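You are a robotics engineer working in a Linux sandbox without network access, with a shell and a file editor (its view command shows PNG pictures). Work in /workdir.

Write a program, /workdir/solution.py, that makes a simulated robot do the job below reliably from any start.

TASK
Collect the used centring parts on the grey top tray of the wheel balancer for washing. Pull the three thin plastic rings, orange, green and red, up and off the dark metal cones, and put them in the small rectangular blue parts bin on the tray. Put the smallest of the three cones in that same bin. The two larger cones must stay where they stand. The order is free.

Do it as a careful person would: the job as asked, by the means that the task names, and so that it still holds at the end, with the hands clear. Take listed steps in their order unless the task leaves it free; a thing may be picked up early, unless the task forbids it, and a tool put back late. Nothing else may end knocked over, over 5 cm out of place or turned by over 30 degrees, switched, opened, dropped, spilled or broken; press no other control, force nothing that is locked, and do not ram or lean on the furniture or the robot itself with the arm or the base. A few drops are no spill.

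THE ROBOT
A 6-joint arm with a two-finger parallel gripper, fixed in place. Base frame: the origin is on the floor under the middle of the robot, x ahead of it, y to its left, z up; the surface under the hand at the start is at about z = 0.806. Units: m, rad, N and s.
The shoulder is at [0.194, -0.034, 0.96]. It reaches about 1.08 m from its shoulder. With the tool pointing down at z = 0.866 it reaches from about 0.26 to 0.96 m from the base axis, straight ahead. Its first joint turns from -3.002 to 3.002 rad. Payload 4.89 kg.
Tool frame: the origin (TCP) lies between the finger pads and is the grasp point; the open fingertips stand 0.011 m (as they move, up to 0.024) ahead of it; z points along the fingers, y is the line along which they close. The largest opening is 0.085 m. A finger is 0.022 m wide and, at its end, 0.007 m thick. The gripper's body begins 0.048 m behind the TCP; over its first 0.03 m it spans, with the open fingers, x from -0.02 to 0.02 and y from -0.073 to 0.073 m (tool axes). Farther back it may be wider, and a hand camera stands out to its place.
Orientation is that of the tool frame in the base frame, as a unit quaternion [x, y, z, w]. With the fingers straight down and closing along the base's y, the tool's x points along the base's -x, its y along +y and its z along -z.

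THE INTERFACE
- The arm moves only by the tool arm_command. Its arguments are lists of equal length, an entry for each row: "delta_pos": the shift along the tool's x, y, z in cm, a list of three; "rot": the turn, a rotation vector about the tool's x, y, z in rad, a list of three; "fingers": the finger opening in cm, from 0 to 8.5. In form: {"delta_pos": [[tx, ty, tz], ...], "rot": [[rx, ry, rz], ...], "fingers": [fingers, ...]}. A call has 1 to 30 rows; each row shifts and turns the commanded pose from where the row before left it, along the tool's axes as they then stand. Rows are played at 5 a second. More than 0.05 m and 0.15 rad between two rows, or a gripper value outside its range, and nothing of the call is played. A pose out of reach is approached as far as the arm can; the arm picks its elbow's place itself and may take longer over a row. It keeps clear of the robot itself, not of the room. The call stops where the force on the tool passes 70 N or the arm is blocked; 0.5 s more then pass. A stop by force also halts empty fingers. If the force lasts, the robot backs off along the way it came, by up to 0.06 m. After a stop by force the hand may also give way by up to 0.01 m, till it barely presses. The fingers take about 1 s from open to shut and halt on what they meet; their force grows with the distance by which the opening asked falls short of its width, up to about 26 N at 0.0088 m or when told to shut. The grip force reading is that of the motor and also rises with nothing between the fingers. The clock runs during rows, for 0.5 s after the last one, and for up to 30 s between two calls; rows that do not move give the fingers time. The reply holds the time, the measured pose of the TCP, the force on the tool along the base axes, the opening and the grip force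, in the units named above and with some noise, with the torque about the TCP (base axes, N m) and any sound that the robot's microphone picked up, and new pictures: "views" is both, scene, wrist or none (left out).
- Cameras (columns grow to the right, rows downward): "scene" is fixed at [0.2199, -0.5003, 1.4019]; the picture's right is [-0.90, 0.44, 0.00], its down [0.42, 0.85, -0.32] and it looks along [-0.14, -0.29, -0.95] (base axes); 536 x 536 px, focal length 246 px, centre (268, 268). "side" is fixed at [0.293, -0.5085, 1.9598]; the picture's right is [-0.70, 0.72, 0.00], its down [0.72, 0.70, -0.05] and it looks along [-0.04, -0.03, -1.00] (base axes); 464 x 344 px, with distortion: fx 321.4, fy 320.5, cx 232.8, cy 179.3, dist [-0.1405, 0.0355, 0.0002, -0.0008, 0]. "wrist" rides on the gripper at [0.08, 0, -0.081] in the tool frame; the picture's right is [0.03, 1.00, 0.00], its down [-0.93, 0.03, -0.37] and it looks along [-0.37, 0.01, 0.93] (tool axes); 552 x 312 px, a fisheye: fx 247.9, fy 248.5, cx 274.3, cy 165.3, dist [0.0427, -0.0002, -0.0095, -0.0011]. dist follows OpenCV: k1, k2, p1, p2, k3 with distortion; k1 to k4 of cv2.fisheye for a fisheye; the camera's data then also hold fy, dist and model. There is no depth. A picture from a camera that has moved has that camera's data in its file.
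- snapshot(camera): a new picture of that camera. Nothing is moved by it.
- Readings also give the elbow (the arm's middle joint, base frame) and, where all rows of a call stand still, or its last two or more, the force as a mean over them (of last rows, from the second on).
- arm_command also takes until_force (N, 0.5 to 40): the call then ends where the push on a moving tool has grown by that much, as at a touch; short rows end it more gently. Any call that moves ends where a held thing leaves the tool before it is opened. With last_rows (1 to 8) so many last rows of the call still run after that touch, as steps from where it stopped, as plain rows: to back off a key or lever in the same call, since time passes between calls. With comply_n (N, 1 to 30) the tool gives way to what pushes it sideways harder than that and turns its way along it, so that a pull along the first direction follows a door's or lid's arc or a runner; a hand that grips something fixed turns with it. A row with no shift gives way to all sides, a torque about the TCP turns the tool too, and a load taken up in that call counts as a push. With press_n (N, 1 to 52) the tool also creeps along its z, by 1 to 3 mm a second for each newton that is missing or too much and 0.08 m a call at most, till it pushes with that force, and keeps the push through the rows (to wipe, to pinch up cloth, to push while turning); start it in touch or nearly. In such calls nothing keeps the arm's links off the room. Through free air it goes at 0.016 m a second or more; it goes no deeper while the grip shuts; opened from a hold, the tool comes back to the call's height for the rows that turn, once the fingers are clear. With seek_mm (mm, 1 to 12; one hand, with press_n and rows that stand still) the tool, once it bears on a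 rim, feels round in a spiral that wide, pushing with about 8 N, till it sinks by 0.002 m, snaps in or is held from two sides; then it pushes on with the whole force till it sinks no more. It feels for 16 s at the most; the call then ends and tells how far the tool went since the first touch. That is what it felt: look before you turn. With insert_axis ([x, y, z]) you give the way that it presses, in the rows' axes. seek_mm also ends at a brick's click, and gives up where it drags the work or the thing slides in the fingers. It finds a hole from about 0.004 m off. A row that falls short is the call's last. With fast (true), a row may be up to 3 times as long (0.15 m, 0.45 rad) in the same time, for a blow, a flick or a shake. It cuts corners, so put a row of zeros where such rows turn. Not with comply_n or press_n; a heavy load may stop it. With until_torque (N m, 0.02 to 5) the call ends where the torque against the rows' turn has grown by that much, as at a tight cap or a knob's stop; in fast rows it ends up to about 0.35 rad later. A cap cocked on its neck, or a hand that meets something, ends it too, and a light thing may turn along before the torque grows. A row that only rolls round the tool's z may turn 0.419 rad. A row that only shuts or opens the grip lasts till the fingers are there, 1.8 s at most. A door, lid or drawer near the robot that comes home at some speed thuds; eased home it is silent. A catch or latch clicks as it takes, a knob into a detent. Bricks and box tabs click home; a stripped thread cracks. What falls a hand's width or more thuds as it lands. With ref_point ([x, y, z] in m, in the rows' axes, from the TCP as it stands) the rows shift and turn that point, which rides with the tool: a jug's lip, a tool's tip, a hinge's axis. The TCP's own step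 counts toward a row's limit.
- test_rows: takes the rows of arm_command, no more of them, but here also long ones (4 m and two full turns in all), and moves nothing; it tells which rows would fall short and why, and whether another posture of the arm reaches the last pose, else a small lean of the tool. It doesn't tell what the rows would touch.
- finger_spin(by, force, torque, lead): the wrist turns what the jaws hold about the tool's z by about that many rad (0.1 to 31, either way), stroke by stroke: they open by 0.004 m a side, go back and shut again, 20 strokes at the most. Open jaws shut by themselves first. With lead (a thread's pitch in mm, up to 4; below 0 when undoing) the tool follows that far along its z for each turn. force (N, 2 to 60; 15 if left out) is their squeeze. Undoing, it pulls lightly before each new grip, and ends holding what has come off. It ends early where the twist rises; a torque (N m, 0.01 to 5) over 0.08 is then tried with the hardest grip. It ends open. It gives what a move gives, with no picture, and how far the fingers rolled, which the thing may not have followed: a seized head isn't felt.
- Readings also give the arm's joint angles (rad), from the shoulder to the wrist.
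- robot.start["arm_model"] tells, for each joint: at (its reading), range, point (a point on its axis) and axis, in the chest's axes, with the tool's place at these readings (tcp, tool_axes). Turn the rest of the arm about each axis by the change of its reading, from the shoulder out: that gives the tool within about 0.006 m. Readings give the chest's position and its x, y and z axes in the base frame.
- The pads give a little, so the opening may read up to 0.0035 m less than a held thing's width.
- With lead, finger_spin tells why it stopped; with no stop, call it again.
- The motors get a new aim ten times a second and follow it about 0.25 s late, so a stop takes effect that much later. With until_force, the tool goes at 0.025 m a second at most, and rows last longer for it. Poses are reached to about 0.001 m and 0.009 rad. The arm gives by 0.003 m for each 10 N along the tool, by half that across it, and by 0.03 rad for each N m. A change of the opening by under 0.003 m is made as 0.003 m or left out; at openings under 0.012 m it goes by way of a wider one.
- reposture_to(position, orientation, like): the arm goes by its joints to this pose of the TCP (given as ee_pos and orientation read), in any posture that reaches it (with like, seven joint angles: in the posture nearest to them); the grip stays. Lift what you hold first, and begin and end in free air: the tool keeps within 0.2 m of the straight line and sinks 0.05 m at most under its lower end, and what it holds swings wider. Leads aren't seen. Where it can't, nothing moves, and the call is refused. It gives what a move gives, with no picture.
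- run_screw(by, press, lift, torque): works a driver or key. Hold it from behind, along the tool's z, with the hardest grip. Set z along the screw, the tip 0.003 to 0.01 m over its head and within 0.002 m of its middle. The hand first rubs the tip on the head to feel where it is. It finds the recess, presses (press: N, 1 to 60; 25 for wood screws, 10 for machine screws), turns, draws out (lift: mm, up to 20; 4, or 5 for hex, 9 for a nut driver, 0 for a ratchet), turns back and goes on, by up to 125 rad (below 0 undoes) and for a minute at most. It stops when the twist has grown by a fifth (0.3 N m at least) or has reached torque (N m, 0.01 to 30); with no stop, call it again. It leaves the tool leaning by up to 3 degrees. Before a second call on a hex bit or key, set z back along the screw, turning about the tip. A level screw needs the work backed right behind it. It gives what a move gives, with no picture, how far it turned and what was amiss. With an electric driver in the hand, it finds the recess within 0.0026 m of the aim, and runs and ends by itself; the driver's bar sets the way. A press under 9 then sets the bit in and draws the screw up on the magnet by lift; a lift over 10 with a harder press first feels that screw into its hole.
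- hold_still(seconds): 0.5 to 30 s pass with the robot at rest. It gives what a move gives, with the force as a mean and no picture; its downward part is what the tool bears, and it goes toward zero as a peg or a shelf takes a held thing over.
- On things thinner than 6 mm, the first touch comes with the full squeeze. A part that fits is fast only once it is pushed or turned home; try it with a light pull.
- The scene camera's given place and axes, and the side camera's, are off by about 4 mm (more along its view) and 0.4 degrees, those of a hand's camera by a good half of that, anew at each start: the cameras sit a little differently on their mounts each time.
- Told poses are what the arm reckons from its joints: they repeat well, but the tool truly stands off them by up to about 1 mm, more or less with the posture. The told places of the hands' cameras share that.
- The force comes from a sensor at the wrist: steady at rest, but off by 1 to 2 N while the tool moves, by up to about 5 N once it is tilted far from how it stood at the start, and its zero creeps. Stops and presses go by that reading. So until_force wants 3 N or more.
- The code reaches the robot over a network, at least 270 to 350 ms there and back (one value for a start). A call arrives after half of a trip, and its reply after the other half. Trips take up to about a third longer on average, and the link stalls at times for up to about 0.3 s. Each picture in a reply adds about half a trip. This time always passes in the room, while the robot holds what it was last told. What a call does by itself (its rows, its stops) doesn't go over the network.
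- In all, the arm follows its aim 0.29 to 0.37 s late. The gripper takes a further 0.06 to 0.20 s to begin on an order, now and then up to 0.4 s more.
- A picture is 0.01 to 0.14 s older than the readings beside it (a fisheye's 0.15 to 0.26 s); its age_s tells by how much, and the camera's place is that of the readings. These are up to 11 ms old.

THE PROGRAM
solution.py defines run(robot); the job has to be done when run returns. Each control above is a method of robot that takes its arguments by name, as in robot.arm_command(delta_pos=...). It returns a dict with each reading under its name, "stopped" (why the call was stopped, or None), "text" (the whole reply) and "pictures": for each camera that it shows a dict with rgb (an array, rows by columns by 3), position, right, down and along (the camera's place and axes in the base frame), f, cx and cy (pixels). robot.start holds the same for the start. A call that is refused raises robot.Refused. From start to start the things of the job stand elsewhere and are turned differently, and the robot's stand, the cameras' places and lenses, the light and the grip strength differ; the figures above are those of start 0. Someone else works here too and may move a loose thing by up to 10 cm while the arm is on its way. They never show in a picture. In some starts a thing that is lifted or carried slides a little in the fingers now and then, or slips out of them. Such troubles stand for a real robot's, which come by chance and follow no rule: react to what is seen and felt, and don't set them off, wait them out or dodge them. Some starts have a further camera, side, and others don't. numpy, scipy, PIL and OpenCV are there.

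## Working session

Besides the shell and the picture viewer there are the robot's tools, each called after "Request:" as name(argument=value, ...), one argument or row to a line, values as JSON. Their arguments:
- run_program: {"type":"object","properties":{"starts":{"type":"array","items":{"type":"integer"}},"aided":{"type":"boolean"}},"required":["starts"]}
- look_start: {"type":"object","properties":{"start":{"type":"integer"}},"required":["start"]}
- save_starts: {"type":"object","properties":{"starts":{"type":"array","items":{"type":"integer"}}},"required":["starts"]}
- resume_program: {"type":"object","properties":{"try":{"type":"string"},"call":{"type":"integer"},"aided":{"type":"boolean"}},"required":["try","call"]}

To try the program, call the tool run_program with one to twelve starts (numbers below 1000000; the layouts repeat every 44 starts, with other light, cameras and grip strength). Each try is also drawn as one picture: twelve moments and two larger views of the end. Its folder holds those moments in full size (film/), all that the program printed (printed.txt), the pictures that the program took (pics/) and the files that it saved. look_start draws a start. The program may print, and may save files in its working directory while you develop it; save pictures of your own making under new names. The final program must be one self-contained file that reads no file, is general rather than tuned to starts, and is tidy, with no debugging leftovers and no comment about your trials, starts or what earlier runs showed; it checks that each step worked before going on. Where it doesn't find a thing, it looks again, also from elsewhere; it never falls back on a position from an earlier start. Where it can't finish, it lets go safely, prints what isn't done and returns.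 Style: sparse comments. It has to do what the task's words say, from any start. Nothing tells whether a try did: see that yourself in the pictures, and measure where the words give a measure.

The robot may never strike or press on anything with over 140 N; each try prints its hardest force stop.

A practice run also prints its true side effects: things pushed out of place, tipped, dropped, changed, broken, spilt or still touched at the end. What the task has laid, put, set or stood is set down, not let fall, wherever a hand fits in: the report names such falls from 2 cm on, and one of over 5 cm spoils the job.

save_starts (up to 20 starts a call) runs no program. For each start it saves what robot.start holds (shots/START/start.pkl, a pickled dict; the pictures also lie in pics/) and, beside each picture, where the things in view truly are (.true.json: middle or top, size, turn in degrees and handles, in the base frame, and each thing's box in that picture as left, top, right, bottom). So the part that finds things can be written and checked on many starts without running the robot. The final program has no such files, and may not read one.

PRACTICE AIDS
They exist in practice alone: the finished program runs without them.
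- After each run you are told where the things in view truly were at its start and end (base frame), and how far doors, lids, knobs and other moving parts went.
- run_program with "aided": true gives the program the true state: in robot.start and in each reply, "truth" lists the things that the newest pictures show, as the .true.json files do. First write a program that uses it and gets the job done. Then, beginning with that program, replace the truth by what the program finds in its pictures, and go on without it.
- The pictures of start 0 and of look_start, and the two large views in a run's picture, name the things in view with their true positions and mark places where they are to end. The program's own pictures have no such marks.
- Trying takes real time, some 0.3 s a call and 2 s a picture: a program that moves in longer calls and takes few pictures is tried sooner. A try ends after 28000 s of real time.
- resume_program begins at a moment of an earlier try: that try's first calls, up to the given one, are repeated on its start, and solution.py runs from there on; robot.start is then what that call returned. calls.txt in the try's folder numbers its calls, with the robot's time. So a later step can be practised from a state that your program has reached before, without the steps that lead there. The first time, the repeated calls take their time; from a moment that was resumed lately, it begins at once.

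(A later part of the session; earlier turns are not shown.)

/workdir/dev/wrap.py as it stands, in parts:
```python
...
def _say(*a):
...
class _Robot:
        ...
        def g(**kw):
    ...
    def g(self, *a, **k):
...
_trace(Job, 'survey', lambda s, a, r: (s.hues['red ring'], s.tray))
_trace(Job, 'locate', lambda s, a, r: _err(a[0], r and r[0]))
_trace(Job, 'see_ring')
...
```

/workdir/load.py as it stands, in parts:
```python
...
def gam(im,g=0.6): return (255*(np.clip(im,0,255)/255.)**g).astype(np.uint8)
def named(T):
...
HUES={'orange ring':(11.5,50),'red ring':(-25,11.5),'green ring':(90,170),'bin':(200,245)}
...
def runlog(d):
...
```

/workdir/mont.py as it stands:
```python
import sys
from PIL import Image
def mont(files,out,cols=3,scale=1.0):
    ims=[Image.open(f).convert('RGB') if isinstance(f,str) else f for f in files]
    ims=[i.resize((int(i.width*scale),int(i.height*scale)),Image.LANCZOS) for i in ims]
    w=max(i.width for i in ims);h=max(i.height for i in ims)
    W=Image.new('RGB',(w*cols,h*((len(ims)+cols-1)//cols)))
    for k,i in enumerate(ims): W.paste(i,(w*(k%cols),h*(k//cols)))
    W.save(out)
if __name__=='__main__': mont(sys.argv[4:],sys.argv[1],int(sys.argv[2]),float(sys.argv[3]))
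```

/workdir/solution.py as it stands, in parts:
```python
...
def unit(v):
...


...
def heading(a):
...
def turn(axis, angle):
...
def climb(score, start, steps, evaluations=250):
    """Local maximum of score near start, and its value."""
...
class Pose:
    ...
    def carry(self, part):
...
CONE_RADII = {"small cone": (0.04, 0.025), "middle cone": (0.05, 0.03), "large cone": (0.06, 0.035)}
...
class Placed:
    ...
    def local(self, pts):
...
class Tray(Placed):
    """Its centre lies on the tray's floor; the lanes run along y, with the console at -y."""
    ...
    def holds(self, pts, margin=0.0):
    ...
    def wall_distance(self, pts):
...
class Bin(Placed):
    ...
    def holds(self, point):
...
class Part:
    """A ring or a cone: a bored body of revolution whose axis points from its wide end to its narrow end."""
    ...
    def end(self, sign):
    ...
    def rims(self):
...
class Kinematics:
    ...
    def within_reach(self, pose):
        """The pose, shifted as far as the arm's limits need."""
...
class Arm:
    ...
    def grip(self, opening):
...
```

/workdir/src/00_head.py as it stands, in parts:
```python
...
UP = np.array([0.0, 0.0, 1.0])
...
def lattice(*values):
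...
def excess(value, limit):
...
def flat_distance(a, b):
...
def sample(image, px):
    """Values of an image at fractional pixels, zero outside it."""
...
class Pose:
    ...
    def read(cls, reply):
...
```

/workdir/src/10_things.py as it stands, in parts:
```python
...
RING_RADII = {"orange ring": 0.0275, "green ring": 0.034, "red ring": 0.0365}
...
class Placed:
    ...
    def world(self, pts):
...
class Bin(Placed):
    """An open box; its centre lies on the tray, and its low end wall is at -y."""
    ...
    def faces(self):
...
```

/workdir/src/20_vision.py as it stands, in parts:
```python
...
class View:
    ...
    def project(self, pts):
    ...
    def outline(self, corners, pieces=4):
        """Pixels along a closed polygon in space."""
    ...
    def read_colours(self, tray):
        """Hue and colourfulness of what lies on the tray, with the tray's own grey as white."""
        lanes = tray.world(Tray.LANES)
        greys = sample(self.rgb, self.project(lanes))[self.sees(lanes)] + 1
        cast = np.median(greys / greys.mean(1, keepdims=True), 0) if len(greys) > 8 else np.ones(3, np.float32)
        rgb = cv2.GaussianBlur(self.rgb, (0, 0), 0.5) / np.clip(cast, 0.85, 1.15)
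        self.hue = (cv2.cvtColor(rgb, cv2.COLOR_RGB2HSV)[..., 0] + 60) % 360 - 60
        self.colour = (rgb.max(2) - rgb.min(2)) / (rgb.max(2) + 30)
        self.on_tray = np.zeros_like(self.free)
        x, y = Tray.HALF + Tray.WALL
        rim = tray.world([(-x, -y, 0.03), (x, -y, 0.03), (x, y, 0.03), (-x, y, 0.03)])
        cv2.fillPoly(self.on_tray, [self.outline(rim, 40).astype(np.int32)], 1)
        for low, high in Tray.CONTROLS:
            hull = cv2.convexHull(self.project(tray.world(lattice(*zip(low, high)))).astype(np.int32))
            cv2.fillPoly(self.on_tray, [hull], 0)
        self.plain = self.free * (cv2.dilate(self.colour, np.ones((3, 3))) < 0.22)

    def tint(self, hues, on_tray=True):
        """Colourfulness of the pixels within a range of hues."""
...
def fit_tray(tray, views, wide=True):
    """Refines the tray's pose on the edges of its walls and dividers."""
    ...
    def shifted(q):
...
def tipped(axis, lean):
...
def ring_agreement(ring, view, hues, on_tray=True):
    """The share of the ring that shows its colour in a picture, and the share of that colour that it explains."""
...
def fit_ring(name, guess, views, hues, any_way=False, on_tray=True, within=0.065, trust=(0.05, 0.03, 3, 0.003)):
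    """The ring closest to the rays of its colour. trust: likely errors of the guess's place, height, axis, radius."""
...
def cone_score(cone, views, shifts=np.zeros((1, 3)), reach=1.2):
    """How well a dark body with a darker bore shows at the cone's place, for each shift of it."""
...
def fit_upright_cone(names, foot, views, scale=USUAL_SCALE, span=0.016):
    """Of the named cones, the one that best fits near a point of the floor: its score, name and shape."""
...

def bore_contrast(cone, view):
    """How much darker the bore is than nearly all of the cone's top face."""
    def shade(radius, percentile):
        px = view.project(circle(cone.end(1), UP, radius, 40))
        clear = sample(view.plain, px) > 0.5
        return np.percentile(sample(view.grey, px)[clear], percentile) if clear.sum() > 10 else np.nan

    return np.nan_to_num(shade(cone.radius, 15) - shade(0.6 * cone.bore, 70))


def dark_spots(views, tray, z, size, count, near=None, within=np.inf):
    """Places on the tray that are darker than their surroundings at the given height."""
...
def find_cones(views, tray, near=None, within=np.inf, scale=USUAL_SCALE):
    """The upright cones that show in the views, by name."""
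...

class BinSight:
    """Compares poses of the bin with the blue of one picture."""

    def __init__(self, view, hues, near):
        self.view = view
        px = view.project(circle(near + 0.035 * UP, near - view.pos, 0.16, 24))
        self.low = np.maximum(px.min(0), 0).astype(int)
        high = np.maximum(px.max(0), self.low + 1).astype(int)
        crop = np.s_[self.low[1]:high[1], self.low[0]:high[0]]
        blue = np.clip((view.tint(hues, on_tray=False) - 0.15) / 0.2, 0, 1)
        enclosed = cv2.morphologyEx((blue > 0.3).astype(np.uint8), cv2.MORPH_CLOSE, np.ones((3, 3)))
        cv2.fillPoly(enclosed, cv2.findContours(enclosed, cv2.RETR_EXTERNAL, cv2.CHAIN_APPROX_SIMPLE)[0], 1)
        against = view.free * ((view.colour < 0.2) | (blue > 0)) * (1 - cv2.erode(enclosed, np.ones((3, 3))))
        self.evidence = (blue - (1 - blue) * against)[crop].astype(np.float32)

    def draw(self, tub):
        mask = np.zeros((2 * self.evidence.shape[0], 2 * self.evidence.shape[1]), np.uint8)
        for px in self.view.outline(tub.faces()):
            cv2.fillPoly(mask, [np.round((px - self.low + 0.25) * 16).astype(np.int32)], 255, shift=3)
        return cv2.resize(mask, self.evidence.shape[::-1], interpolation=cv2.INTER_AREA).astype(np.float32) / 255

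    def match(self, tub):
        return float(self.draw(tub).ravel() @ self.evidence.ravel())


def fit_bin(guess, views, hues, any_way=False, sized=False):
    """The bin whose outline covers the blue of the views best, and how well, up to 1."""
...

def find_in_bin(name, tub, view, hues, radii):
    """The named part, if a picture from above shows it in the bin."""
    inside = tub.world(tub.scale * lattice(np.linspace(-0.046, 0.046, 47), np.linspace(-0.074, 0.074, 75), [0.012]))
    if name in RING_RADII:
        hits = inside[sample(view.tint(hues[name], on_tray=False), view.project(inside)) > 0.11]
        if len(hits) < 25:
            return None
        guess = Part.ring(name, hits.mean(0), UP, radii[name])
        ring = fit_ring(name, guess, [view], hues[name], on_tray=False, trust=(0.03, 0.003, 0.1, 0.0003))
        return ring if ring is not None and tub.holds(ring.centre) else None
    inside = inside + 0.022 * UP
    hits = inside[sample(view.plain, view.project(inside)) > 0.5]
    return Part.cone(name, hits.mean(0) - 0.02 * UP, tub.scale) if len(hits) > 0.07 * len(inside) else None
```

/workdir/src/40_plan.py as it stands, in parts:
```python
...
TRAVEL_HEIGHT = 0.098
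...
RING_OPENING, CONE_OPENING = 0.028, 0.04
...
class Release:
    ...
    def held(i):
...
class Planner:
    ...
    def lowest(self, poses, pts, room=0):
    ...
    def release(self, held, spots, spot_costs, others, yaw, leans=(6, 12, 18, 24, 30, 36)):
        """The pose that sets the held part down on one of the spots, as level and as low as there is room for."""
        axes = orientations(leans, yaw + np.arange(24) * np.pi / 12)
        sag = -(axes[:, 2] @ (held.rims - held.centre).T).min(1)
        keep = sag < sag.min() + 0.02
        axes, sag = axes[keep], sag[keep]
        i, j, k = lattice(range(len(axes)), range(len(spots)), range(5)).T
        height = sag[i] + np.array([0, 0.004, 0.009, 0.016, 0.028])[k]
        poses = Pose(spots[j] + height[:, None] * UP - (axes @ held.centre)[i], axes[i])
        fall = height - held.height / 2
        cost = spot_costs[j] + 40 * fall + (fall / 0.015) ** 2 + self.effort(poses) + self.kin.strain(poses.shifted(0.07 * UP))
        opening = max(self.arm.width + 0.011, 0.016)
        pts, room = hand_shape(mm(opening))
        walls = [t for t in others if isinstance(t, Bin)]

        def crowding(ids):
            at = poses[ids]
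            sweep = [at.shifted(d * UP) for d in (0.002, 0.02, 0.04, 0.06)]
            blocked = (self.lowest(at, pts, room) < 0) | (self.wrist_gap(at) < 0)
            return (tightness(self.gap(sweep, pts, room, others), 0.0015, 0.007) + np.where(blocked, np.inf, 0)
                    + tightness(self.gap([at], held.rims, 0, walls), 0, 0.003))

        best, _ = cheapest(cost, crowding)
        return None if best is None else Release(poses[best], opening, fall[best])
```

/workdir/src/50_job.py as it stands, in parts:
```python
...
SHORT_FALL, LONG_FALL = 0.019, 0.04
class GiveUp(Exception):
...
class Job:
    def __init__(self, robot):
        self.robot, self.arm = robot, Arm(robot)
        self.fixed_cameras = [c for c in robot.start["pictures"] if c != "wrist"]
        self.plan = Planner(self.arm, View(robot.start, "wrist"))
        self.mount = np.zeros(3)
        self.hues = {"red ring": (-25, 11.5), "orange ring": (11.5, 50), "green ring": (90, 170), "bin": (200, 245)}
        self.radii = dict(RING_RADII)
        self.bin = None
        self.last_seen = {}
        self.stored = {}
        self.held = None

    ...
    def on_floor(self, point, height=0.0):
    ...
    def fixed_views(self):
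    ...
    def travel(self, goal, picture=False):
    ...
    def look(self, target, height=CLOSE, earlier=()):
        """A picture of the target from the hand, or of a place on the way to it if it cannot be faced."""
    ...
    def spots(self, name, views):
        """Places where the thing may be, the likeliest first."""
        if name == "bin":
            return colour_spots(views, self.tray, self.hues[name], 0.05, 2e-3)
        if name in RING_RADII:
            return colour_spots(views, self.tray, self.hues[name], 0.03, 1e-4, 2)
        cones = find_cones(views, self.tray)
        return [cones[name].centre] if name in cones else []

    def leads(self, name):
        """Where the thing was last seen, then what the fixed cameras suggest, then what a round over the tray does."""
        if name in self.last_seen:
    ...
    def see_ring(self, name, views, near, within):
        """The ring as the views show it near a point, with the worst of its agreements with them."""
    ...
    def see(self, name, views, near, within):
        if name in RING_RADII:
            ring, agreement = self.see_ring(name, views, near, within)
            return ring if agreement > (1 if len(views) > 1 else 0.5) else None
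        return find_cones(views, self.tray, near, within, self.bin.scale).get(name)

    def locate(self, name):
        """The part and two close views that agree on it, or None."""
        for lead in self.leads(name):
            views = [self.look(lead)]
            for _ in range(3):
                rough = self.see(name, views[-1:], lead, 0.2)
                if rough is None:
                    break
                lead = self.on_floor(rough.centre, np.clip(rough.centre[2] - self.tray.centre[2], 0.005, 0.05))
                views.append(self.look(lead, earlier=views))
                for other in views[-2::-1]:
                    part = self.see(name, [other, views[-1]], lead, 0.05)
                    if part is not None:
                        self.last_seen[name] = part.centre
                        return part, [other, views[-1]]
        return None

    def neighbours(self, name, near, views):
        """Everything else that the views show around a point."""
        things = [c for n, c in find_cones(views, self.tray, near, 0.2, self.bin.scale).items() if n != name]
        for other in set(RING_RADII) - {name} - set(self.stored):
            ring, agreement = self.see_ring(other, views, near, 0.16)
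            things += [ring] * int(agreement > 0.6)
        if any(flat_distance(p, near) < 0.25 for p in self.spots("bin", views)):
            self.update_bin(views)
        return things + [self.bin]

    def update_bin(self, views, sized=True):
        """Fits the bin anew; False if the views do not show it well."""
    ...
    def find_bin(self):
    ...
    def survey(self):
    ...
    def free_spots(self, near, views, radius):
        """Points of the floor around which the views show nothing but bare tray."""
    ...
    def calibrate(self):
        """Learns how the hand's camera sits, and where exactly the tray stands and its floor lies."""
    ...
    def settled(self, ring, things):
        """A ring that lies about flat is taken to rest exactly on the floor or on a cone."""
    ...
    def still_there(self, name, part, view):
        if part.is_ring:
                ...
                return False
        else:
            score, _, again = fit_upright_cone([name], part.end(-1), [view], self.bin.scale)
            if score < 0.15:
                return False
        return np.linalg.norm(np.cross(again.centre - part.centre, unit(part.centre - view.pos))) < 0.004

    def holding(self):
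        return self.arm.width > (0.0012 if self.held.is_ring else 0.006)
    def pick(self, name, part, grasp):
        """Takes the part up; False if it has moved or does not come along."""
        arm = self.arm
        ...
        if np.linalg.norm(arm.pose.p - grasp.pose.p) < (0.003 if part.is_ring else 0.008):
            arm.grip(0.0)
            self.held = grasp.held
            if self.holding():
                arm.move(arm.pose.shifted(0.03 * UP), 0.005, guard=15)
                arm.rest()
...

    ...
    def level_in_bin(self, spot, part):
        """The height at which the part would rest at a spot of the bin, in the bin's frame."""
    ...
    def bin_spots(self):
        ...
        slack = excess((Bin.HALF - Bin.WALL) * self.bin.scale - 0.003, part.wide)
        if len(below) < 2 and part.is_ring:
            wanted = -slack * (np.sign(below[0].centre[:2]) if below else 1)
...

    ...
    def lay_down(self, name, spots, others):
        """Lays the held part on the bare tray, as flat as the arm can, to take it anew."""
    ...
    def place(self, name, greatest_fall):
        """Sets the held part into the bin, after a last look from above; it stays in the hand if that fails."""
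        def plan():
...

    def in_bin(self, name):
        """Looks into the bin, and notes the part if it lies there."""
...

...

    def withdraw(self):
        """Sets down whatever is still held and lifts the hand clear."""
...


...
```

View /workdir/pics/m.png

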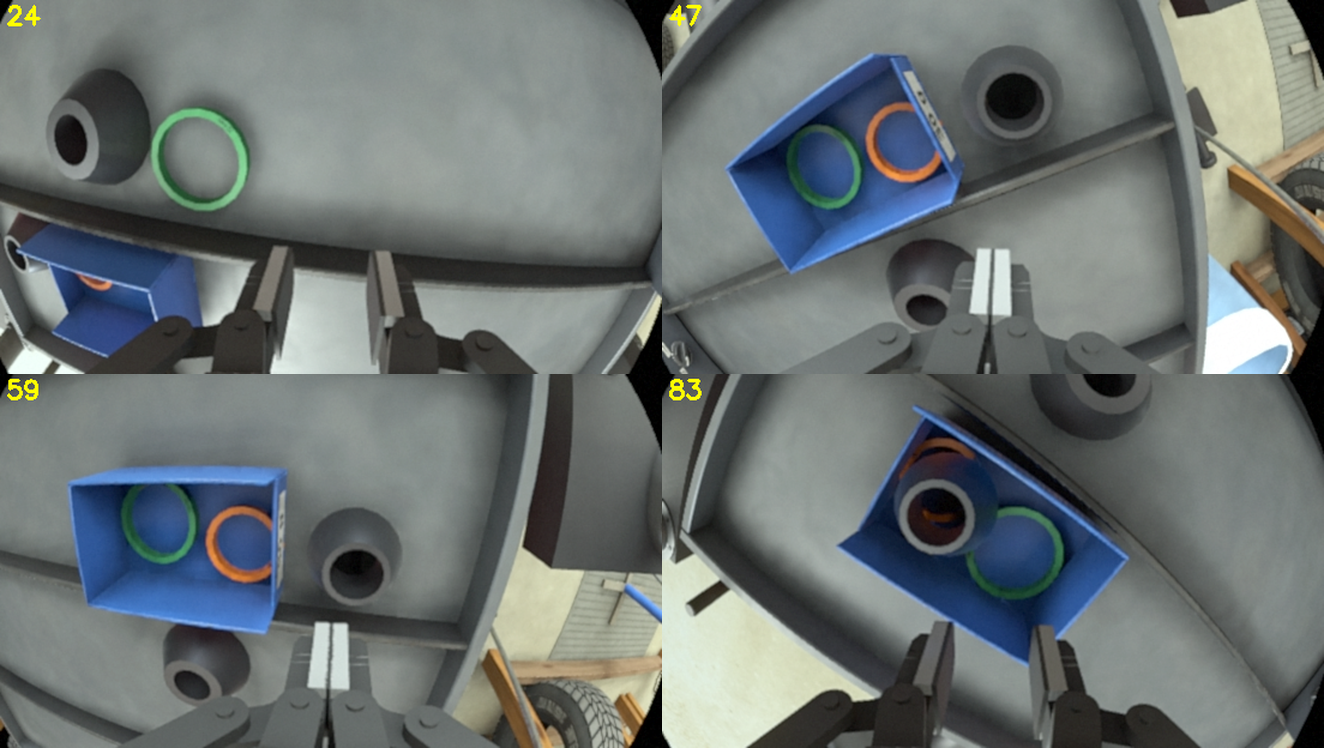

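```bash
cd /workdir && python3 - <<'E'
p='src/20_vision.py'; s=open(p).read()
s=s.replace('''        self.hue = (cv2.cvtColor(rgb, cv2.COLOR_RGB2HSV)[..., 0] + 60) % 360 - 60
''','''        # The fringe of a red or orange thing takes the hue of its core, not that of a blend.
        warmth = excess(rgb[..., :1], rgb[..., 1:].max(2, keepdims=True))
        pure = np.where(warmth > 0, cv2.GaussianBlur(rgb * warmth ** 4, (0, 0), 1.5), rgb)
        self.hue = (cv2.cvtColor(pure, cv2.COLOR_RGB2HSV)[..., 0] + 60) % 360 - 60
''')
open(p,'w').write(s)
E
cat > t_inbin.py <<'E'
from load import *
for d in sys.argv[1:]:
    by,V,tray,mount=runlog(d); o=d[5:]
    split=float(re.search(r'\(-25, (?:np.float\d+\()?([\d.]+)',open(d+'/trace.txt').read()).group(1))
    H=dict(HUES); H.update({'red ring':(-25,split),'orange ring':(split,50)}); o+=' %.0f'%split
    for l in open(d+'/trace.txt'):
        m=re.search(r'#(\d+) in_bin \[(.*?)\]',l)
        if not m: continue
        n=int(m.group(1)); v=V(n); tb=named(by[n]['truth'])['bin']
        tub=Bin(np.append(tb['centre'][:2],tray.centre[2]),np.radians(tb['yaw']),tb['size'][1]/0.16)
        inside = tub.world(tub.scale * lattice(np.linspace(-0.046, 0.046, 47), np.linspace(-0.074, 0.074, 75), [0.012]))
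        o+=' | '+m.group(2)[0]+':'
        for name in RING_RADII:
            r=find_in_bin(name,tub,v,H,{k:x*tub.scale/0.95 for k,x in RING_RADII.items()})
            hits=(sample(v.tint(H[name],False),v.project(inside))>0.11).sum()
            o+=' %d'%hits+('' if r is None else '(%.1f)'%ring_agreement(r,v,H[name],False)[0])
        o+=' c%.2f'%np.mean(sample(v.plain,v.project(inside+0.022*UP))>0.5)
    print(o)
E
python3 t_inbin.py runs/014_*
cat > t_upd.py <<'E'
from load import *
R=[]
for d in sys.argv[1:]:
    by,V,tray,mount=runlog(d); first=None
    for l in open(d+'/trace.txt'):
        m=re.search(r'update_bin \[\[(.*?)\]\] -> (\w+) Bin\(\[(.*?)\] y(-?\d+) s([\d.]+)',l)
        if not m: continue
        ns=[int(x[1:]) for x in m.group(1).split()]; vs=[V(n) for n in ns]
        if first is None:
            first,_=fit_bin(Bin(np.array(m.group(3).split(),float),np.radians(float(m.group(4))),float(m.group(5))),vs,HUES['bin']); continue
        if by[ns[0]]['width']<0.019 and by[ns[0]]['width']>0.0165: continue
        tub,sc=fit_bin(first,vs,HUES['bin'],sized=True)
        S=[BinSight(v,HUES['bin'],first.centre) for v in vs]; S=[s for s in S if s.evidence.size and np.maximum(s.evidence,0).sum()>40]
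        old=np.mean([s.match(first)/np.maximum(s.evidence,0).sum() for s in S])
        vis=[sample(v.free, v.outline(tub.faces())).mean() for v in vs]
        R.append((round(1e3*flat_distance(tub.faces(),first.faces()).max(),1),d[9:],ns,np.round(vis,2).tolist(),round(old,3),round(sc,3)))
for r in sorted(R)[::-1][:22]: print(*r)
print(len(R))
E
python3 t_upd.py runs/014_*
```

```text
014_start13 7 | o: 427(1.0) 0 0 c0.00 | g: 414(1.0) 346(0.8) 0 c0.00 | r: 348(0.7) 470(0.9) 0 c0.00 | s: 395(0.8) 424(0.8) 0 c0.00 | s: 172(0.5) 349(0.8) 244(0.3) c0.13
014_start20 9 | o: 368(1.0) 0 5 c0.00 | g: 267(0.7) 491(1.0) 25(0.1) c0.00 | r: 193(0.6) 276(0.7) 787(1.0) c0.00 | s: 266(0.6) 13 372(0.5) c0.33
014_start38 15 | o: 571(1.0) 0 4 c0.00 | g: 508(1.0) 364(0.7) 5 c0.00 | r: 459(0.8) 217(0.5) 727(0.7) c0.00 | s: 353(0.6) 47(0.2) 376(0.5) c0.26
014_start5 11 | o: 275(0.6) 0 9 c0.00 | g: 366(0.8) 316(0.8) 19 c0.00 | r: 253(0.6) 179(0.6) 566(0.8) c0.00 | s: 296(0.7) 1 181(0.3) c0.28
014_start6 15 | o: 412(1.0) 0 11 c0.00 | g: 376(1.0) 366(1.0) 26(0.1) c0.00 | r: 317(0.9) 200(0.5) 726(1.0) c0.00 | s: 334(0.9) 18 168(0.1) c0.24
014_start7 14 | o: 352(0.8) 0 6 c0.00 | g: 355(0.9) 388(1.0) 14 c0.00 | r: 324(0.9) 153(0.5) 719(1.0) c0.01 | s: 355(0.8) 0 131(0.1) c0.29
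014_start8 13 | o: 418(0.8) 0 28(0.1) c0.00 | g: 412(0.8) 282(0.5) 23 c0.00 | r: 367(0.7) 202(0.4) 600(0.6) c0.00 | s: 200(0.4) 36(0.1) 166(0.3) c0.26
014_start9 13 | o: 414(0.9) 0 8 c0.00 | g: 427(0.9) 268(0.5) 5 c0.00 | r: 407(0.9) 146(0.3) 571(0.7) c0.00 | s: 323(0.6) 33(0.2) 1 c0.28
16.0 start13 [23, 24] [0.30000001192092896, 0.699999988079071] 0.879 0.934
4.5 start13 [22] [0.9800000190734863] 0.938 0.985
4.1 start8 [64] [0.9100000262260437] 0.582 0.638
4.0 start13 [83] [0.8399999737739563] 0.933 0.987
3.9 start8 [65, 66] [0.8399999737739563, 0.8600000143051147] 0.768 0.798
3.9 start6 [52] [0.8799999952316284] 0.939 0.972
3.7 start6 [66] [0.8799999952316284] 0.936 0.967
3.6 start8 [68, 69] [0.8100000023841858, 0.8500000238418579] 0.946 0.977
3.6 start6 [38] [0.8899999856948853] 0.943 0.975
3.5 start9 [30] [0.9100000262260437] 0.923 0.944
3.5 start20 [46] [0.9200000166893005] 0.905 0.94
3.3 start6 [47] [0.9300000071525574] 0.951 0.986
3.3 start20 [65] [0.8799999952316284] 0.905 0.93
3.2 start9 [35] [0.9100000262260437] 0.968 0.987
3.2 start8 [50] [0.9100000262260437] 0.956 0.979
3.2 start20 [23] [0.949999988079071] 0.934 0.953
3.2 start20 [18] [0.699999988079071] 0.921 0.97
3.0 start5 [54] [0.8999999761581421] 0.974 0.986
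2.9 start9 [60] [0.7599999904632568] 0.951 0.985
2.9 start8 [59] [0.7900000214576721] 0.243 0.295
2.8 start38 [18] [1.0] 0.973 0.984
2.8 start20 [51] [0.949999988079071] 0.919 0.947
67
```

```bash
cd /workdir && python3 tr.py runs/014_start8 | tail -3 | cut -c1-1200; python3 - <<'E'
from load import *
by,V,tray,mount=runlog('runs/014_start8')
ims=[]
for n in (59,64,65):
    v=V(n); ims+=[Image.fromarray(gam(v.rgb,0.8)),Image.fromarray((255*np.clip(v.tint(HUES['bin'],False)*2,0,1)).astype(np.uint8)).convert('RGB')]
mont(ims,'pics/m.png',2,1.0)
E
```

```text
#52 locate [small cone] [(t0 r38.8) [V51 V52]] ERR [-0.1 -0.1 0. ] tilt 0  #52 neighbours [(t0 r47.6) ] tray [483.8 -674.4] 75.1  #52 grasp Grasp((l0) o40 held (0 26 18 t180 r38.8) c0.00)  #55 feel True off [0.5 0.1 -0.7]  #58 pick True w 0.0196 F [0.08 0.46 -6.37] 
#58 release Release((l0) fall 0)  #59 view_with_load V59 (0 26 18 t180 r38.8) w 0.0196 ERR [-0.6 -0.1 -0.8] tilt 0  #59 release Release((l0) fall 0)  #61 feel False off [0.2 0.1 25.7]  #63 set_down None  #64 update_bin [[V64]] False Bin([0.242 -0.841 0.801] y79 s0.982) ERR [1.3 -0.9] 0.0  #66 update_bin [[V65 V66]] False Bin([0.242 -0.841 0.801] y79 s0.982) ERR [1.3 -0.9] 0.0  #70 in_bin [small cone] True (2 6 45 t0 r39.2)ERR [9. 5.4 3.1] tilt 12 
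```

View /workdir/pics/m.png

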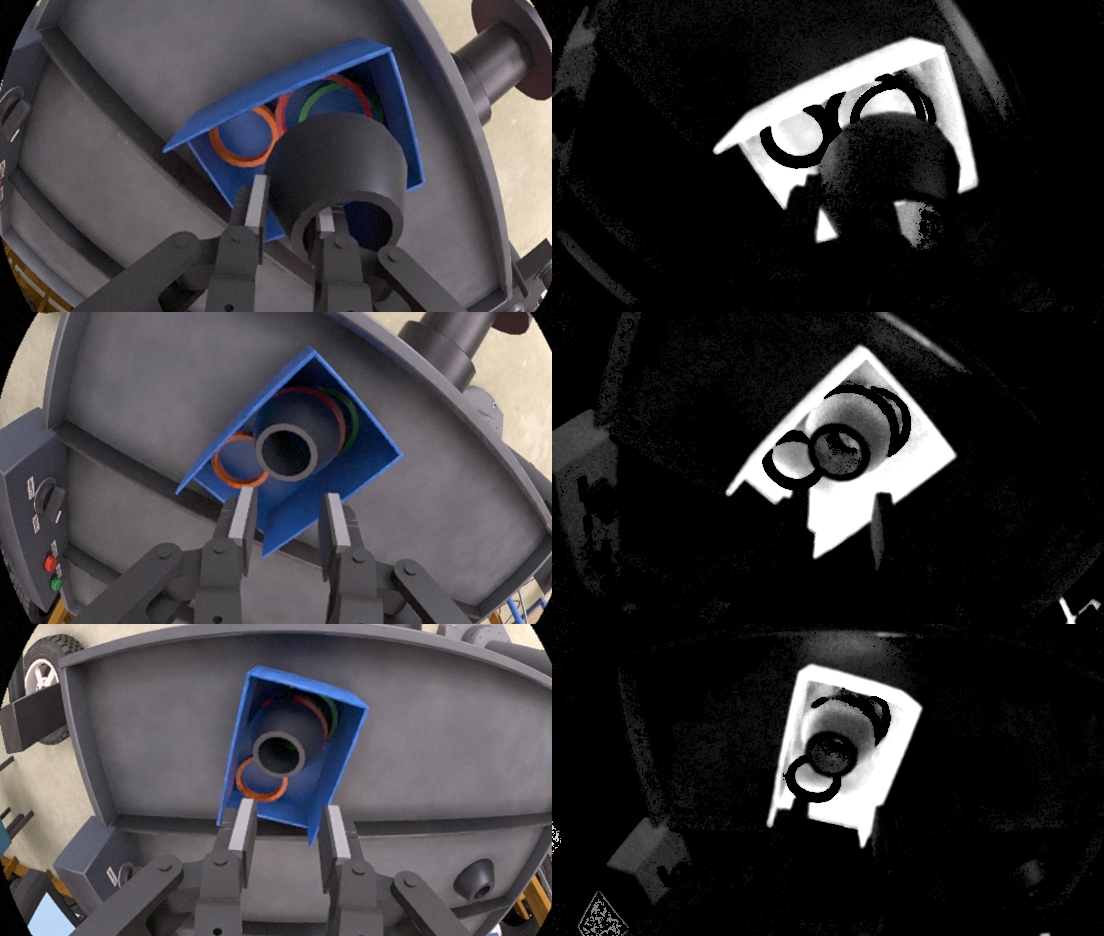

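```bash
cd /workdir && python3 - <<'E'
p='src/20_vision.py'; s=open(p).read()
s=s.replace('''        enclosed = cv2.morphologyEx((blue > 0.3).astype(np.uint8), cv2.MORPH_CLOSE, np.ones((3, 3)))
''','''        hidden = np.pad(view.free[5:-5, 5:-5] == 0, 5)
        enclosed = cv2.morphologyEx(((blue > 0.3) | hidden).astype(np.uint8), cv2.MORPH_CLOSE, np.ones((3, 3)))
''')
old=s[s.index('def find_in_bin'):]
s=s.replace(old,'''def find_in_bin(name, tub, view, hues, radii):
    """The named part, if a picture from above shows it in the bin."""
    inside = tub.world(tub.scale * lattice(np.linspace(-0.044, 0.044, 45), np.linspace(-0.07, 0.07, 71), [0.012]))
    if name not in RING_RADII:
        inside = inside + 0.022 * UP
        drab = view.free * (cv2.dilate(view.colour, np.ones((3, 3))) < 0.27)
        hits = inside[sample(drab, view.project(inside)) > 0.5]
        return Part.cone(name, hits.mean(0) - 0.02 * UP, tub.scale) if len(hits) > 0.07 * len(inside) else None
    hits = inside[sample(view.tint(hues[name], on_tray=False), view.project(inside)) > 0.11]
    if len(hits) < 60:
        return None
    guess = Part.ring(name, hits.mean(0), UP, radii[name])
    ring = fit_ring(name, guess, [view], hues[name], on_tray=False, trust=(0.03, 0.003, 0.1, 0.0003))
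    if ring and tub.holds(ring.centre) and ring_agreement(ring, view, hues[name], on_tray=False)[0] > 0.4:
        return ring
    return None
''')
s=s.replace('''def bore_contrast''','''def fit_fallen_cone(name, foot, views, scale):
    """The best fit of a cone that leans, lies on its side or stands on its head: its score, name and shape."""
    upright = Part.cone(name, foot, scale)
    shifts = lattice(*[np.linspace(-0.03, 0.03, 21)] * 2, [0])

    def resting(shift, axis):
        cone = replace(upright, axis=axis)
        return replace(cone, centre=cone.centre + shift + (foot[2] - cone.rims[:, 2].min()) * UP)

    guesses = []
    for tilt in np.radians([15, 32, 50, 70, 90, 108, 130, 155, 180]):
        for side in np.linspace(0, 2 * np.pi, 1 + int(19 * np.sin(tilt)), endpoint=False):
            axis = turn(heading(side), tilt) @ UP
            scores = cone_score(resting(0, axis), views, shifts, 2.5)
            guesses.append((scores.max(), shifts[scores.argmax()], axis))
    fits = []
    for _, shift, axis in sorted(guesses, key=lambda g: -g[0])[:6]:
        def build(q):
            return resting(q[:3], tipped(axis, q[3:]))

        q, score = climb(lambda q: cone_score(build(q), views)[0] - 5 * abs(q[2]),
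                         [*shift, 0, 0], [0.002, 0.002, 0.002, 0.1, 0.1], 120)
        fits.append((score, name, build(q)))
    return max(fits, key=lambda f: f[0])


def bore_contrast''')
s=s.replace('''class BinSight:''','''def find_fallen_cone(name, views, tray, near, within, scale):
    """The named cone in whatever way it has come to lie, where that fits better than any upright cone."""
    fits = []
    for foot in dark_spots(views, tray, 0.035, 0.016, 3, near, within):
        score, _, cone = fit_fallen_cone(name, foot, views, scale)
        rival = fit_upright_cone(set(CONE_RADII) - {name}, foot, views, scale, span=0.03)[0]
        fits += [(score, cone)] * int(score > max(0.35, rival + 0.05))
    return max(fits, key=lambda f: f[0], default=(0, None))[1]


class BinSight:''')
open(p,'w').write(s)

p='src/50_job.py'; s=open(p).read()
s=s.replace('''        return find_cones(views, self.tray, near, within, self.bin.scale).get(name)

''','''        cones = [find_cones(views, self.tray, near, within, self.bin.scale).get(name)]
        if name in self.handled:
            cones.append(find_fallen_cone(name, views, self.tray, near, within, self.bin.scale))
        return max(filter(None, cones), key=lambda c: cone_score(c, views)[0] - 0.04 * (c.tilt > 0), default=None)

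''')
s=s.replace('''        self.stored = {}
''','''        self.handled = set()
        self.stored = {}
''')
s=s.replace('''            arm.grip(0.0)
            self.held = grasp.held
''','''            arm.grip(0.0)
            self.held = grasp.held
            self.handled.add(name)
''')
s=s.replace('''        cones = find_cones(views, self.tray)
        return [cones[name].centre] if name in cones else []
''','''        cones = find_cones(views, self.tray)
        if name in cones:
            return [cones[name].centre]
        return dark_spots(views, self.tray, 0.035, 0.016, 3) if name in self.handled else []
''')
s=s.replace('''        if any(flat_distance(p, near) < 0.25 for p in self.spots("bin", views)):
            self.update_bin(views)
''','''        if any(flat_distance(p, near) < 0.25 for p in self.spots("bin", views)):
            known = self.bin
            if self.update_bin(views) and flat_distance(self.bin.centre, known.centre) < 0.02:
                self.bin = known
''')
old=s[s.index('        if len(below) < 2 and part.is_ring:'):s.index('        else:\n            along')]
s=s.replace(old,'''        if part.is_ring and (len(below) < 2 or not all(p.is_ring for p in below)):
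            wanted = -slack * (np.sign(max(below, key=lambda p: p.height).centre[:2]) if below else 1)
''')
old=s[s.index('    def in_bin(self, name):'):s.index('    def withdraw')]
s=s.replace(old,'''    def store(self, name, part):
        spot = self.bin.local(part.centre)
        spot[2] = self.level_in_bin(spot, part) + part.height / 2
        self.stored[name] = replace(part, centre=spot, axis=UP)

    def in_bin(self, name):
        """Looks into the bin, from two sides if need be, and notes the part if it lies there."""
        views = []
        for _ in range(2):
            views.append(self.look(self.bin.centre + 0.02 * UP, 0.25, views))
            if not self.update_bin(views[-1:]):
                self.find_bin()
            part = find_in_bin(name, self.bin, views[-1], self.hues, self.radii)
            if part is not None:
                self.store(name, part)
                return True
        return False

    def deliver(self, name, may_regrip, spots, others):
        """Puts the held part into the bin, or else back on the tray."""
        self.place(name, SHORT_FALL)
        if self.held is not None and may_regrip and abs(self.held.axis[2]) < 0.95:
            self.lay_down(name, spots, others)
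        self.place(name, LONG_FALL)
        if self.held is not None:
            self.lay_down(name, spots, others)
        if self.held is not None:
            raise GiveUp(f"no place was found for the {name}")

    def collect(self, name):
        failed = []
        for attempt in range(6):
            self.arm.opening = RING_OPENING
            part, views = self.locate(name)
            if part is None:
                self.in_bin(name)
                return
            self.plan.tray = fit_tray(self.tray, views, wide=False)
            others = self.neighbours(name, part.centre, views)
            if self.bin.holds(part.centre):
                self.store(name, part)
                return
            if part.is_ring:
                part, self.radii[name] = self.settled(part, others), part.radius
            grasp = self.plan.grasp(part, others, failed)
            if grasp is None:
                return
            if not self.pick(name, part, grasp):
                failed.append(grasp.pose)
                continue
            self.deliver(name, attempt < 3, self.free_spots(part.centre, views, part.wide + 0.02)[:120:10], others)
            if flat_distance(self.last_seen[name], self.bin.centre) < Bin.extent and self.in_bin(name):
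                return

    def recheck(self):
        """Strikes off a stored ring that turns out to lie on the tray."""
        views = self.fixed_views()
        for name in [n for n in self.stored if n in RING_RADII]:
            strays = [p for p in self.spots(name, views) if flat_distance(p, self.bin.centre) > Bin.extent]
            for spot in strays[:1]:
                self.last_seen[name] = spot
                ring, agreement = self.see_ring(name, [self.look(spot)], spot, 0.06)
                if agreement > 1 and not self.bin.holds(self.on_floor(ring.centre)):
                    del self.stored[name]

    def work(self):
        self.survey()
        self.calibrate()
        self.find_bin()
        for _ in range(3):
            for name in ORDER:
                if name not in self.stored:
                    self.collect(name)
            self.recheck()
            if len(self.stored) == len(ORDER):
                return

''')
s=s.replace('''                        return part, [other, views[-1]]
        return None
''','''                        return part, [other, views[-1]]
        return None, []
''').replace('"""The part and two close views that agree on it, or None."""','"""The part, or None, and two close views that agree on it."""')
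s=s.replace('''        else:
            score, _, again = fit_upright_cone([name], part.end(-1), [view], self.bin.scale)
            if score < 0.15:
                return False
        return np.linalg.norm(np.cross(again.centre - part.centre, unit(part.centre - view.pos))) < 0.004
''','''            shift = again.centre - part.centre
        else:
            shifts = lattice(*[np.linspace(-0.016, 0.016, 33)] * 2, [0])
            scores = cone_score(part, [view], shifts)
            if scores.max() < 0.15:
                return False
            shift = shifts[scores.argmax()]
        return np.linalg.norm(np.cross(shift, unit(part.centre - view.pos))) < 0.004
''')
s=s.replace('''        things = [c for n, c in find_cones(views, self.tray, near, 0.2, self.bin.scale).items() if n != name]
''','''        cones = find_cones(views, self.tray, near, 0.2, self.bin.scale).values()
        things = [c for c in cones if name in RING_RADII or flat_distance(c.centre, near) > 0.035]
''')
open(p,'w').write(s)

p='src/40_plan.py'; s=open(p).read()
s=s.replace("i, j, k = lattice(range(len(axes)), range(len(spots)), range(5)).T","i, j, k = np.indices((len(axes), len(spots), 5)).reshape(3, -1)")
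open(p,'w').write(s)
E
cat > dev/sab.py <<'E'


# ---- deliberate drops of the cone
ORDER = ("small cone",)
_place = Job.place
_drops = [0]
def _sab(self, name, fall):
    if self.held is not None and _drops[0] < 4:
        k = _drops[0]; _drops[0] += 1
        rng = np.random.default_rng(int(1e4 * self.tray.centre[0]) + k)
        here = self.tray.local(self.arm.pose.p)
        if k in (0, 2):
            target = self.tray.world([Tray.DIVIDERS[0] + rng.choice([-1, 1]) * rng.uniform(0.005, 0.03), rng.uniform(0, 0.2), 0])
        else:
            c = [self.bin.world([sx * 0.062, y, 0]) for sx in (-1, 1) for y in (0.0, 0.04)] + [self.bin.world([0, 0.09, 0])]
            target = max(c, key=lambda p: min(self.tray.wall_distance(p + 0.02 * UP + 0.06 * unit(p - self.bin.centre)), 0.06) - 0.1 * np.linalg.norm(p[:2]) + rng.uniform(0, 0.005))
        part = self.arm.pose.carry(self.held)
        goal = self.arm.pose.shifted((target - part.centre) * [1, 1, 0])
        goal = goal.shifted((TRAVEL_HEIGHT - self.plan.lowest(goal, self.held.rims)) * UP)
        self.travel(self.arm.kin.within_reach(goal))
        self.last_seen[name] = self.on_floor(self.arm.pose.carry(self.held).centre, 0.02)
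        self.arm.grip(self.arm.width + 0.016); self.held = None
        _say('DROPPED', k)
        return
    return _place(self, name, fall)
Job.place = _sab
E
sed -i 's/_err(a\[0\], r and r\[0\])/_err(a[0], r[0])/' dev/wrap.py; cat src/*.py dev/wrap.py dev/sab.py > solution.py; python3 t_inbin.py runs/014_start8 runs/014_start13 >/dev/null && python3 t_upd.py runs/014_start8 | head -4
```

```text
4.1 start8 [64] [0.9100000262260437] 0.92 0.972
3.6 start8 [65, 66] [0.8399999737739563, 0.8600000143051147] 0.947 0.976
3.1 start8 [50] [0.9100000262260437] 0.957 0.979
2.9 start8 [68, 69] [0.800000011920929, 0.8500000238418579] 0.952 0.977
```

Request:
run_program(
  starts=[2,32,10],
  aided=true,
)

```text
start 2: the program ran to its end; ended at 479 s after 115 calls; force stops 0; side effects: bin30 was pushed out of place; picture: runs/015_start2/film.png
truly, at the start (base frame, m): hub ring middle [0.389, -0.796, 0.844], turned 80.0 degrees; blue weight bin top [0.189, -0.923, 0.815], turned -8.0 degrees; hub ring middle [0.72, -0.502, 0.845], turned -36.0 degrees; hub ring middle [0.229, -0.532, 0.818], turned 60.0 degrees; blue weight bin middle [0.189, -0.923, 0.848], turned -8.0 degrees; eighty millimetre centring cone middle [0.271, -0.604, 0.833], turned -105.0 degrees; one hundred millimetre centring cone middle [0.394, -0.761, 0.833], turned -25.0 degrees; one hundred twenty millimetre centring cone middle [0.754, -0.526, 0.833], turned -98.0 degrees
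truly, at the end (base frame, m): 
truly, parts that move: wide wheel balancer distance arm slides from 0 (shut) to 180 (open) mm: -0 at the start, -0 to -0 on the way, -0 at the end; wide wheel balancer clamp switch turns from 0 (shut) to 90 (open) degrees: -0 at the start, -0 to -0 on the way, -0 at the end; wide wheel balancer stop button slides from 0 (shut) to 4 (open) mm: -0 at the start, -0 to -0 on the way, -0 at the end; wide wheel balancer shaft turns from 0 (shut) to 360 (open) degrees: -0 at the start, -0 to -0 on the way, -0 at the end; wide wheel balancer start button slides from 0 (shut) to 4 (open) mm: -0 at the start, -0 to -0 on the way, -0 at the end
The three rings and the small cone are in the bin.

start 32: the program ran to its end; ended at 460 s after 104 calls; force stops 0; side effects: bin30 was pushed out of place; picture: runs/015_start32/film.png
truly, at the start (base frame, m): hub ring middle [0.509, -0.63, 0.864], turned 130.0 degrees; blue weight bin top [0.23, -0.773, 0.82], turned -92.0 degrees; hub ring middle [0.66, -0.415, 0.864], turned 149.0 degrees; hub ring middle [0.102, -0.342, 0.822], turned 3.0 degrees; blue weight bin middle [0.23, -0.773, 0.852], turned -92.0 degrees; eighty millimetre centring cone middle [0.166, -0.329, 0.838], turned 99.0 degrees; one hundred millimetre centring cone middle [0.507, -0.628, 0.838], turned 26.0 degrees; one hundred twenty millimetre centring cone middle [0.664, -0.426, 0.838], turned 52.0 degrees; wide wheel balancer distance arm middle [0.046, -0.316, 0.82], slid to -0.0 (shut 0.0, open 0.18)
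truly, at the end (base frame, m): hub ring middle [0.509, -0.63, 0.864], turned 130.0 degrees; blue weight bin top [0.205, -0.937, 0.82], turned -46.0 degrees; hub ring middle [0.66, -0.415, 0.864], turned 149.0 degrees; hub ring middle [0.102, -0.342, 0.822], turned 3.0 degrees; blue weight bin middle [0.205, -0.937, 0.852], turned -46.0 degrees; eighty millimetre centring cone middle [0.195, -0.945, 0.848], turned -43.0 degrees; one hundred millimetre centring cone middle [0.507, -0.628, 0.838], turned 26.0 degrees; one hundred twenty millimetre centring cone middle [0.664, -0.426, 0.838], turned 52.0 degrees; wide wheel balancer clamp switch middle [0.409, -1.017, 0.877], turned to -0.0 degrees (shut 0.0, open 90.0); wide wheel balancer stop button middle [0.539, -1.019, 0.897], slid to -0.0 (shut 0.0, open 0.004); wide wheel balancer start button middle [0.609, -1.017, 0.897], slid to -0.0 (shut 0.0, open 0.004)
truly, parts that move: wide wheel balancer distance arm slides from 0 (shut) to 180 (open) mm: -0 at the start, -0 to -0 on the way, -0 at the end; wide wheel balancer shaft turns from 0 (shut) to 360 (open) degrees: -0 at the start, -0 to -0 on the way, -0 at the end; wide wheel balancer clamp switch turns from 0 (shut) to 90 (open) degrees: -0 at the start, -0 to -0 on the way, -0 at the end; wide wheel balancer stop button slides from 0 (shut) to 4 (open) mm: -0 at the start, -0 to -0 on the way, -0 at the end; wide wheel balancer start button slides from 0 (shut) to 4 (open) mm: -0 at the start, -0 to -0 on the way, -0 at the end
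The three rings and the small cone are in the bin.

start 10: the program ran to its end; ended at 1097 s after 181 calls; force stops 0; side effects: centring cone was dropped, not set down; eighty millimetre centring cone was let fall 8 cm into its place; picture: runs/015_start10/film.png
truly, at the start (base frame, m): hub ring middle [0.308, -0.645, 0.832], turned -43.0 degrees; blue weight bin top [0.145, -0.715, 0.81], turned 13.0 degrees; hub ring middle [0.676, -0.606, 0.856], turned 30.0 degrees; hub ring middle [0.07, -0.456, 0.812], turned -77.0 degrees; blue weight bin middle [0.145, -0.715, 0.843], turned 13.0 degrees; eighty millimetre centring cone middle [0.049, -0.535, 0.829], turned -39.0 degrees; one hundred millimetre centring cone middle [0.313, -0.601, 0.829], turned -147.0 degrees; one hundred twenty millimetre centring cone middle [0.677, -0.603, 0.829], turned -71.0 degrees; wide wheel balancer distance arm middle [-0.021, -0.366, 0.809], slid to -0.0 (shut 0.0, open 0.18)
truly, at the end (base frame, m): hub ring middle [0.308, -0.645, 0.832], turned -43.0 degrees; blue weight bin top [0.146, -0.717, 0.81], turned 12.0 degrees; hub ring middle [0.676, -0.606, 0.856], turned 30.0 degrees; hub ring middle [0.061, -0.447, 0.812], turned -77.0 degrees; blue weight bin middle [0.146, -0.717, 0.843], turned 12.0 degrees; eighty millimetre centring cone middle [0.05, -0.628, 0.836], turned 34.0 degrees; one hundred millimetre centring cone middle [0.313, -0.601, 0.829], turned -147.0 degrees; one hundred twenty millimetre centring cone middle [0.677, -0.603, 0.829], turned -71.0 degrees; wide wheel balancer distance arm middle [-0.021, -0.366, 0.809], slid to -0.0 (shut 0.0, open 0.18)
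truly, parts that move: wide wheel balancer distance arm slides from 0 (shut) to 180 (open) mm: -0 at the start, -0 to -0 on the way, -0 at the end; wide wheel balancer clamp switch turns from 0 (shut) to 90 (open) degrees: -0 at the start, -0 to -0 on the way, -0 at the end; wide wheel balancer stop button slides from 0 (shut) to 4 (open) mm: -0 at the start, -0 to -0 on the way, -0 at the end; wide wheel balancer shaft turns from 0 (shut) to 360 (open) degrees: -0 at the start, -0 to -0 on the way, -0 at the end; wide wheel balancer start button slides from 0 (shut) to 4 (open) mm: -0 at the start, -0 to -0 on the way, -0 at the end
Not in the bin: small cone
```

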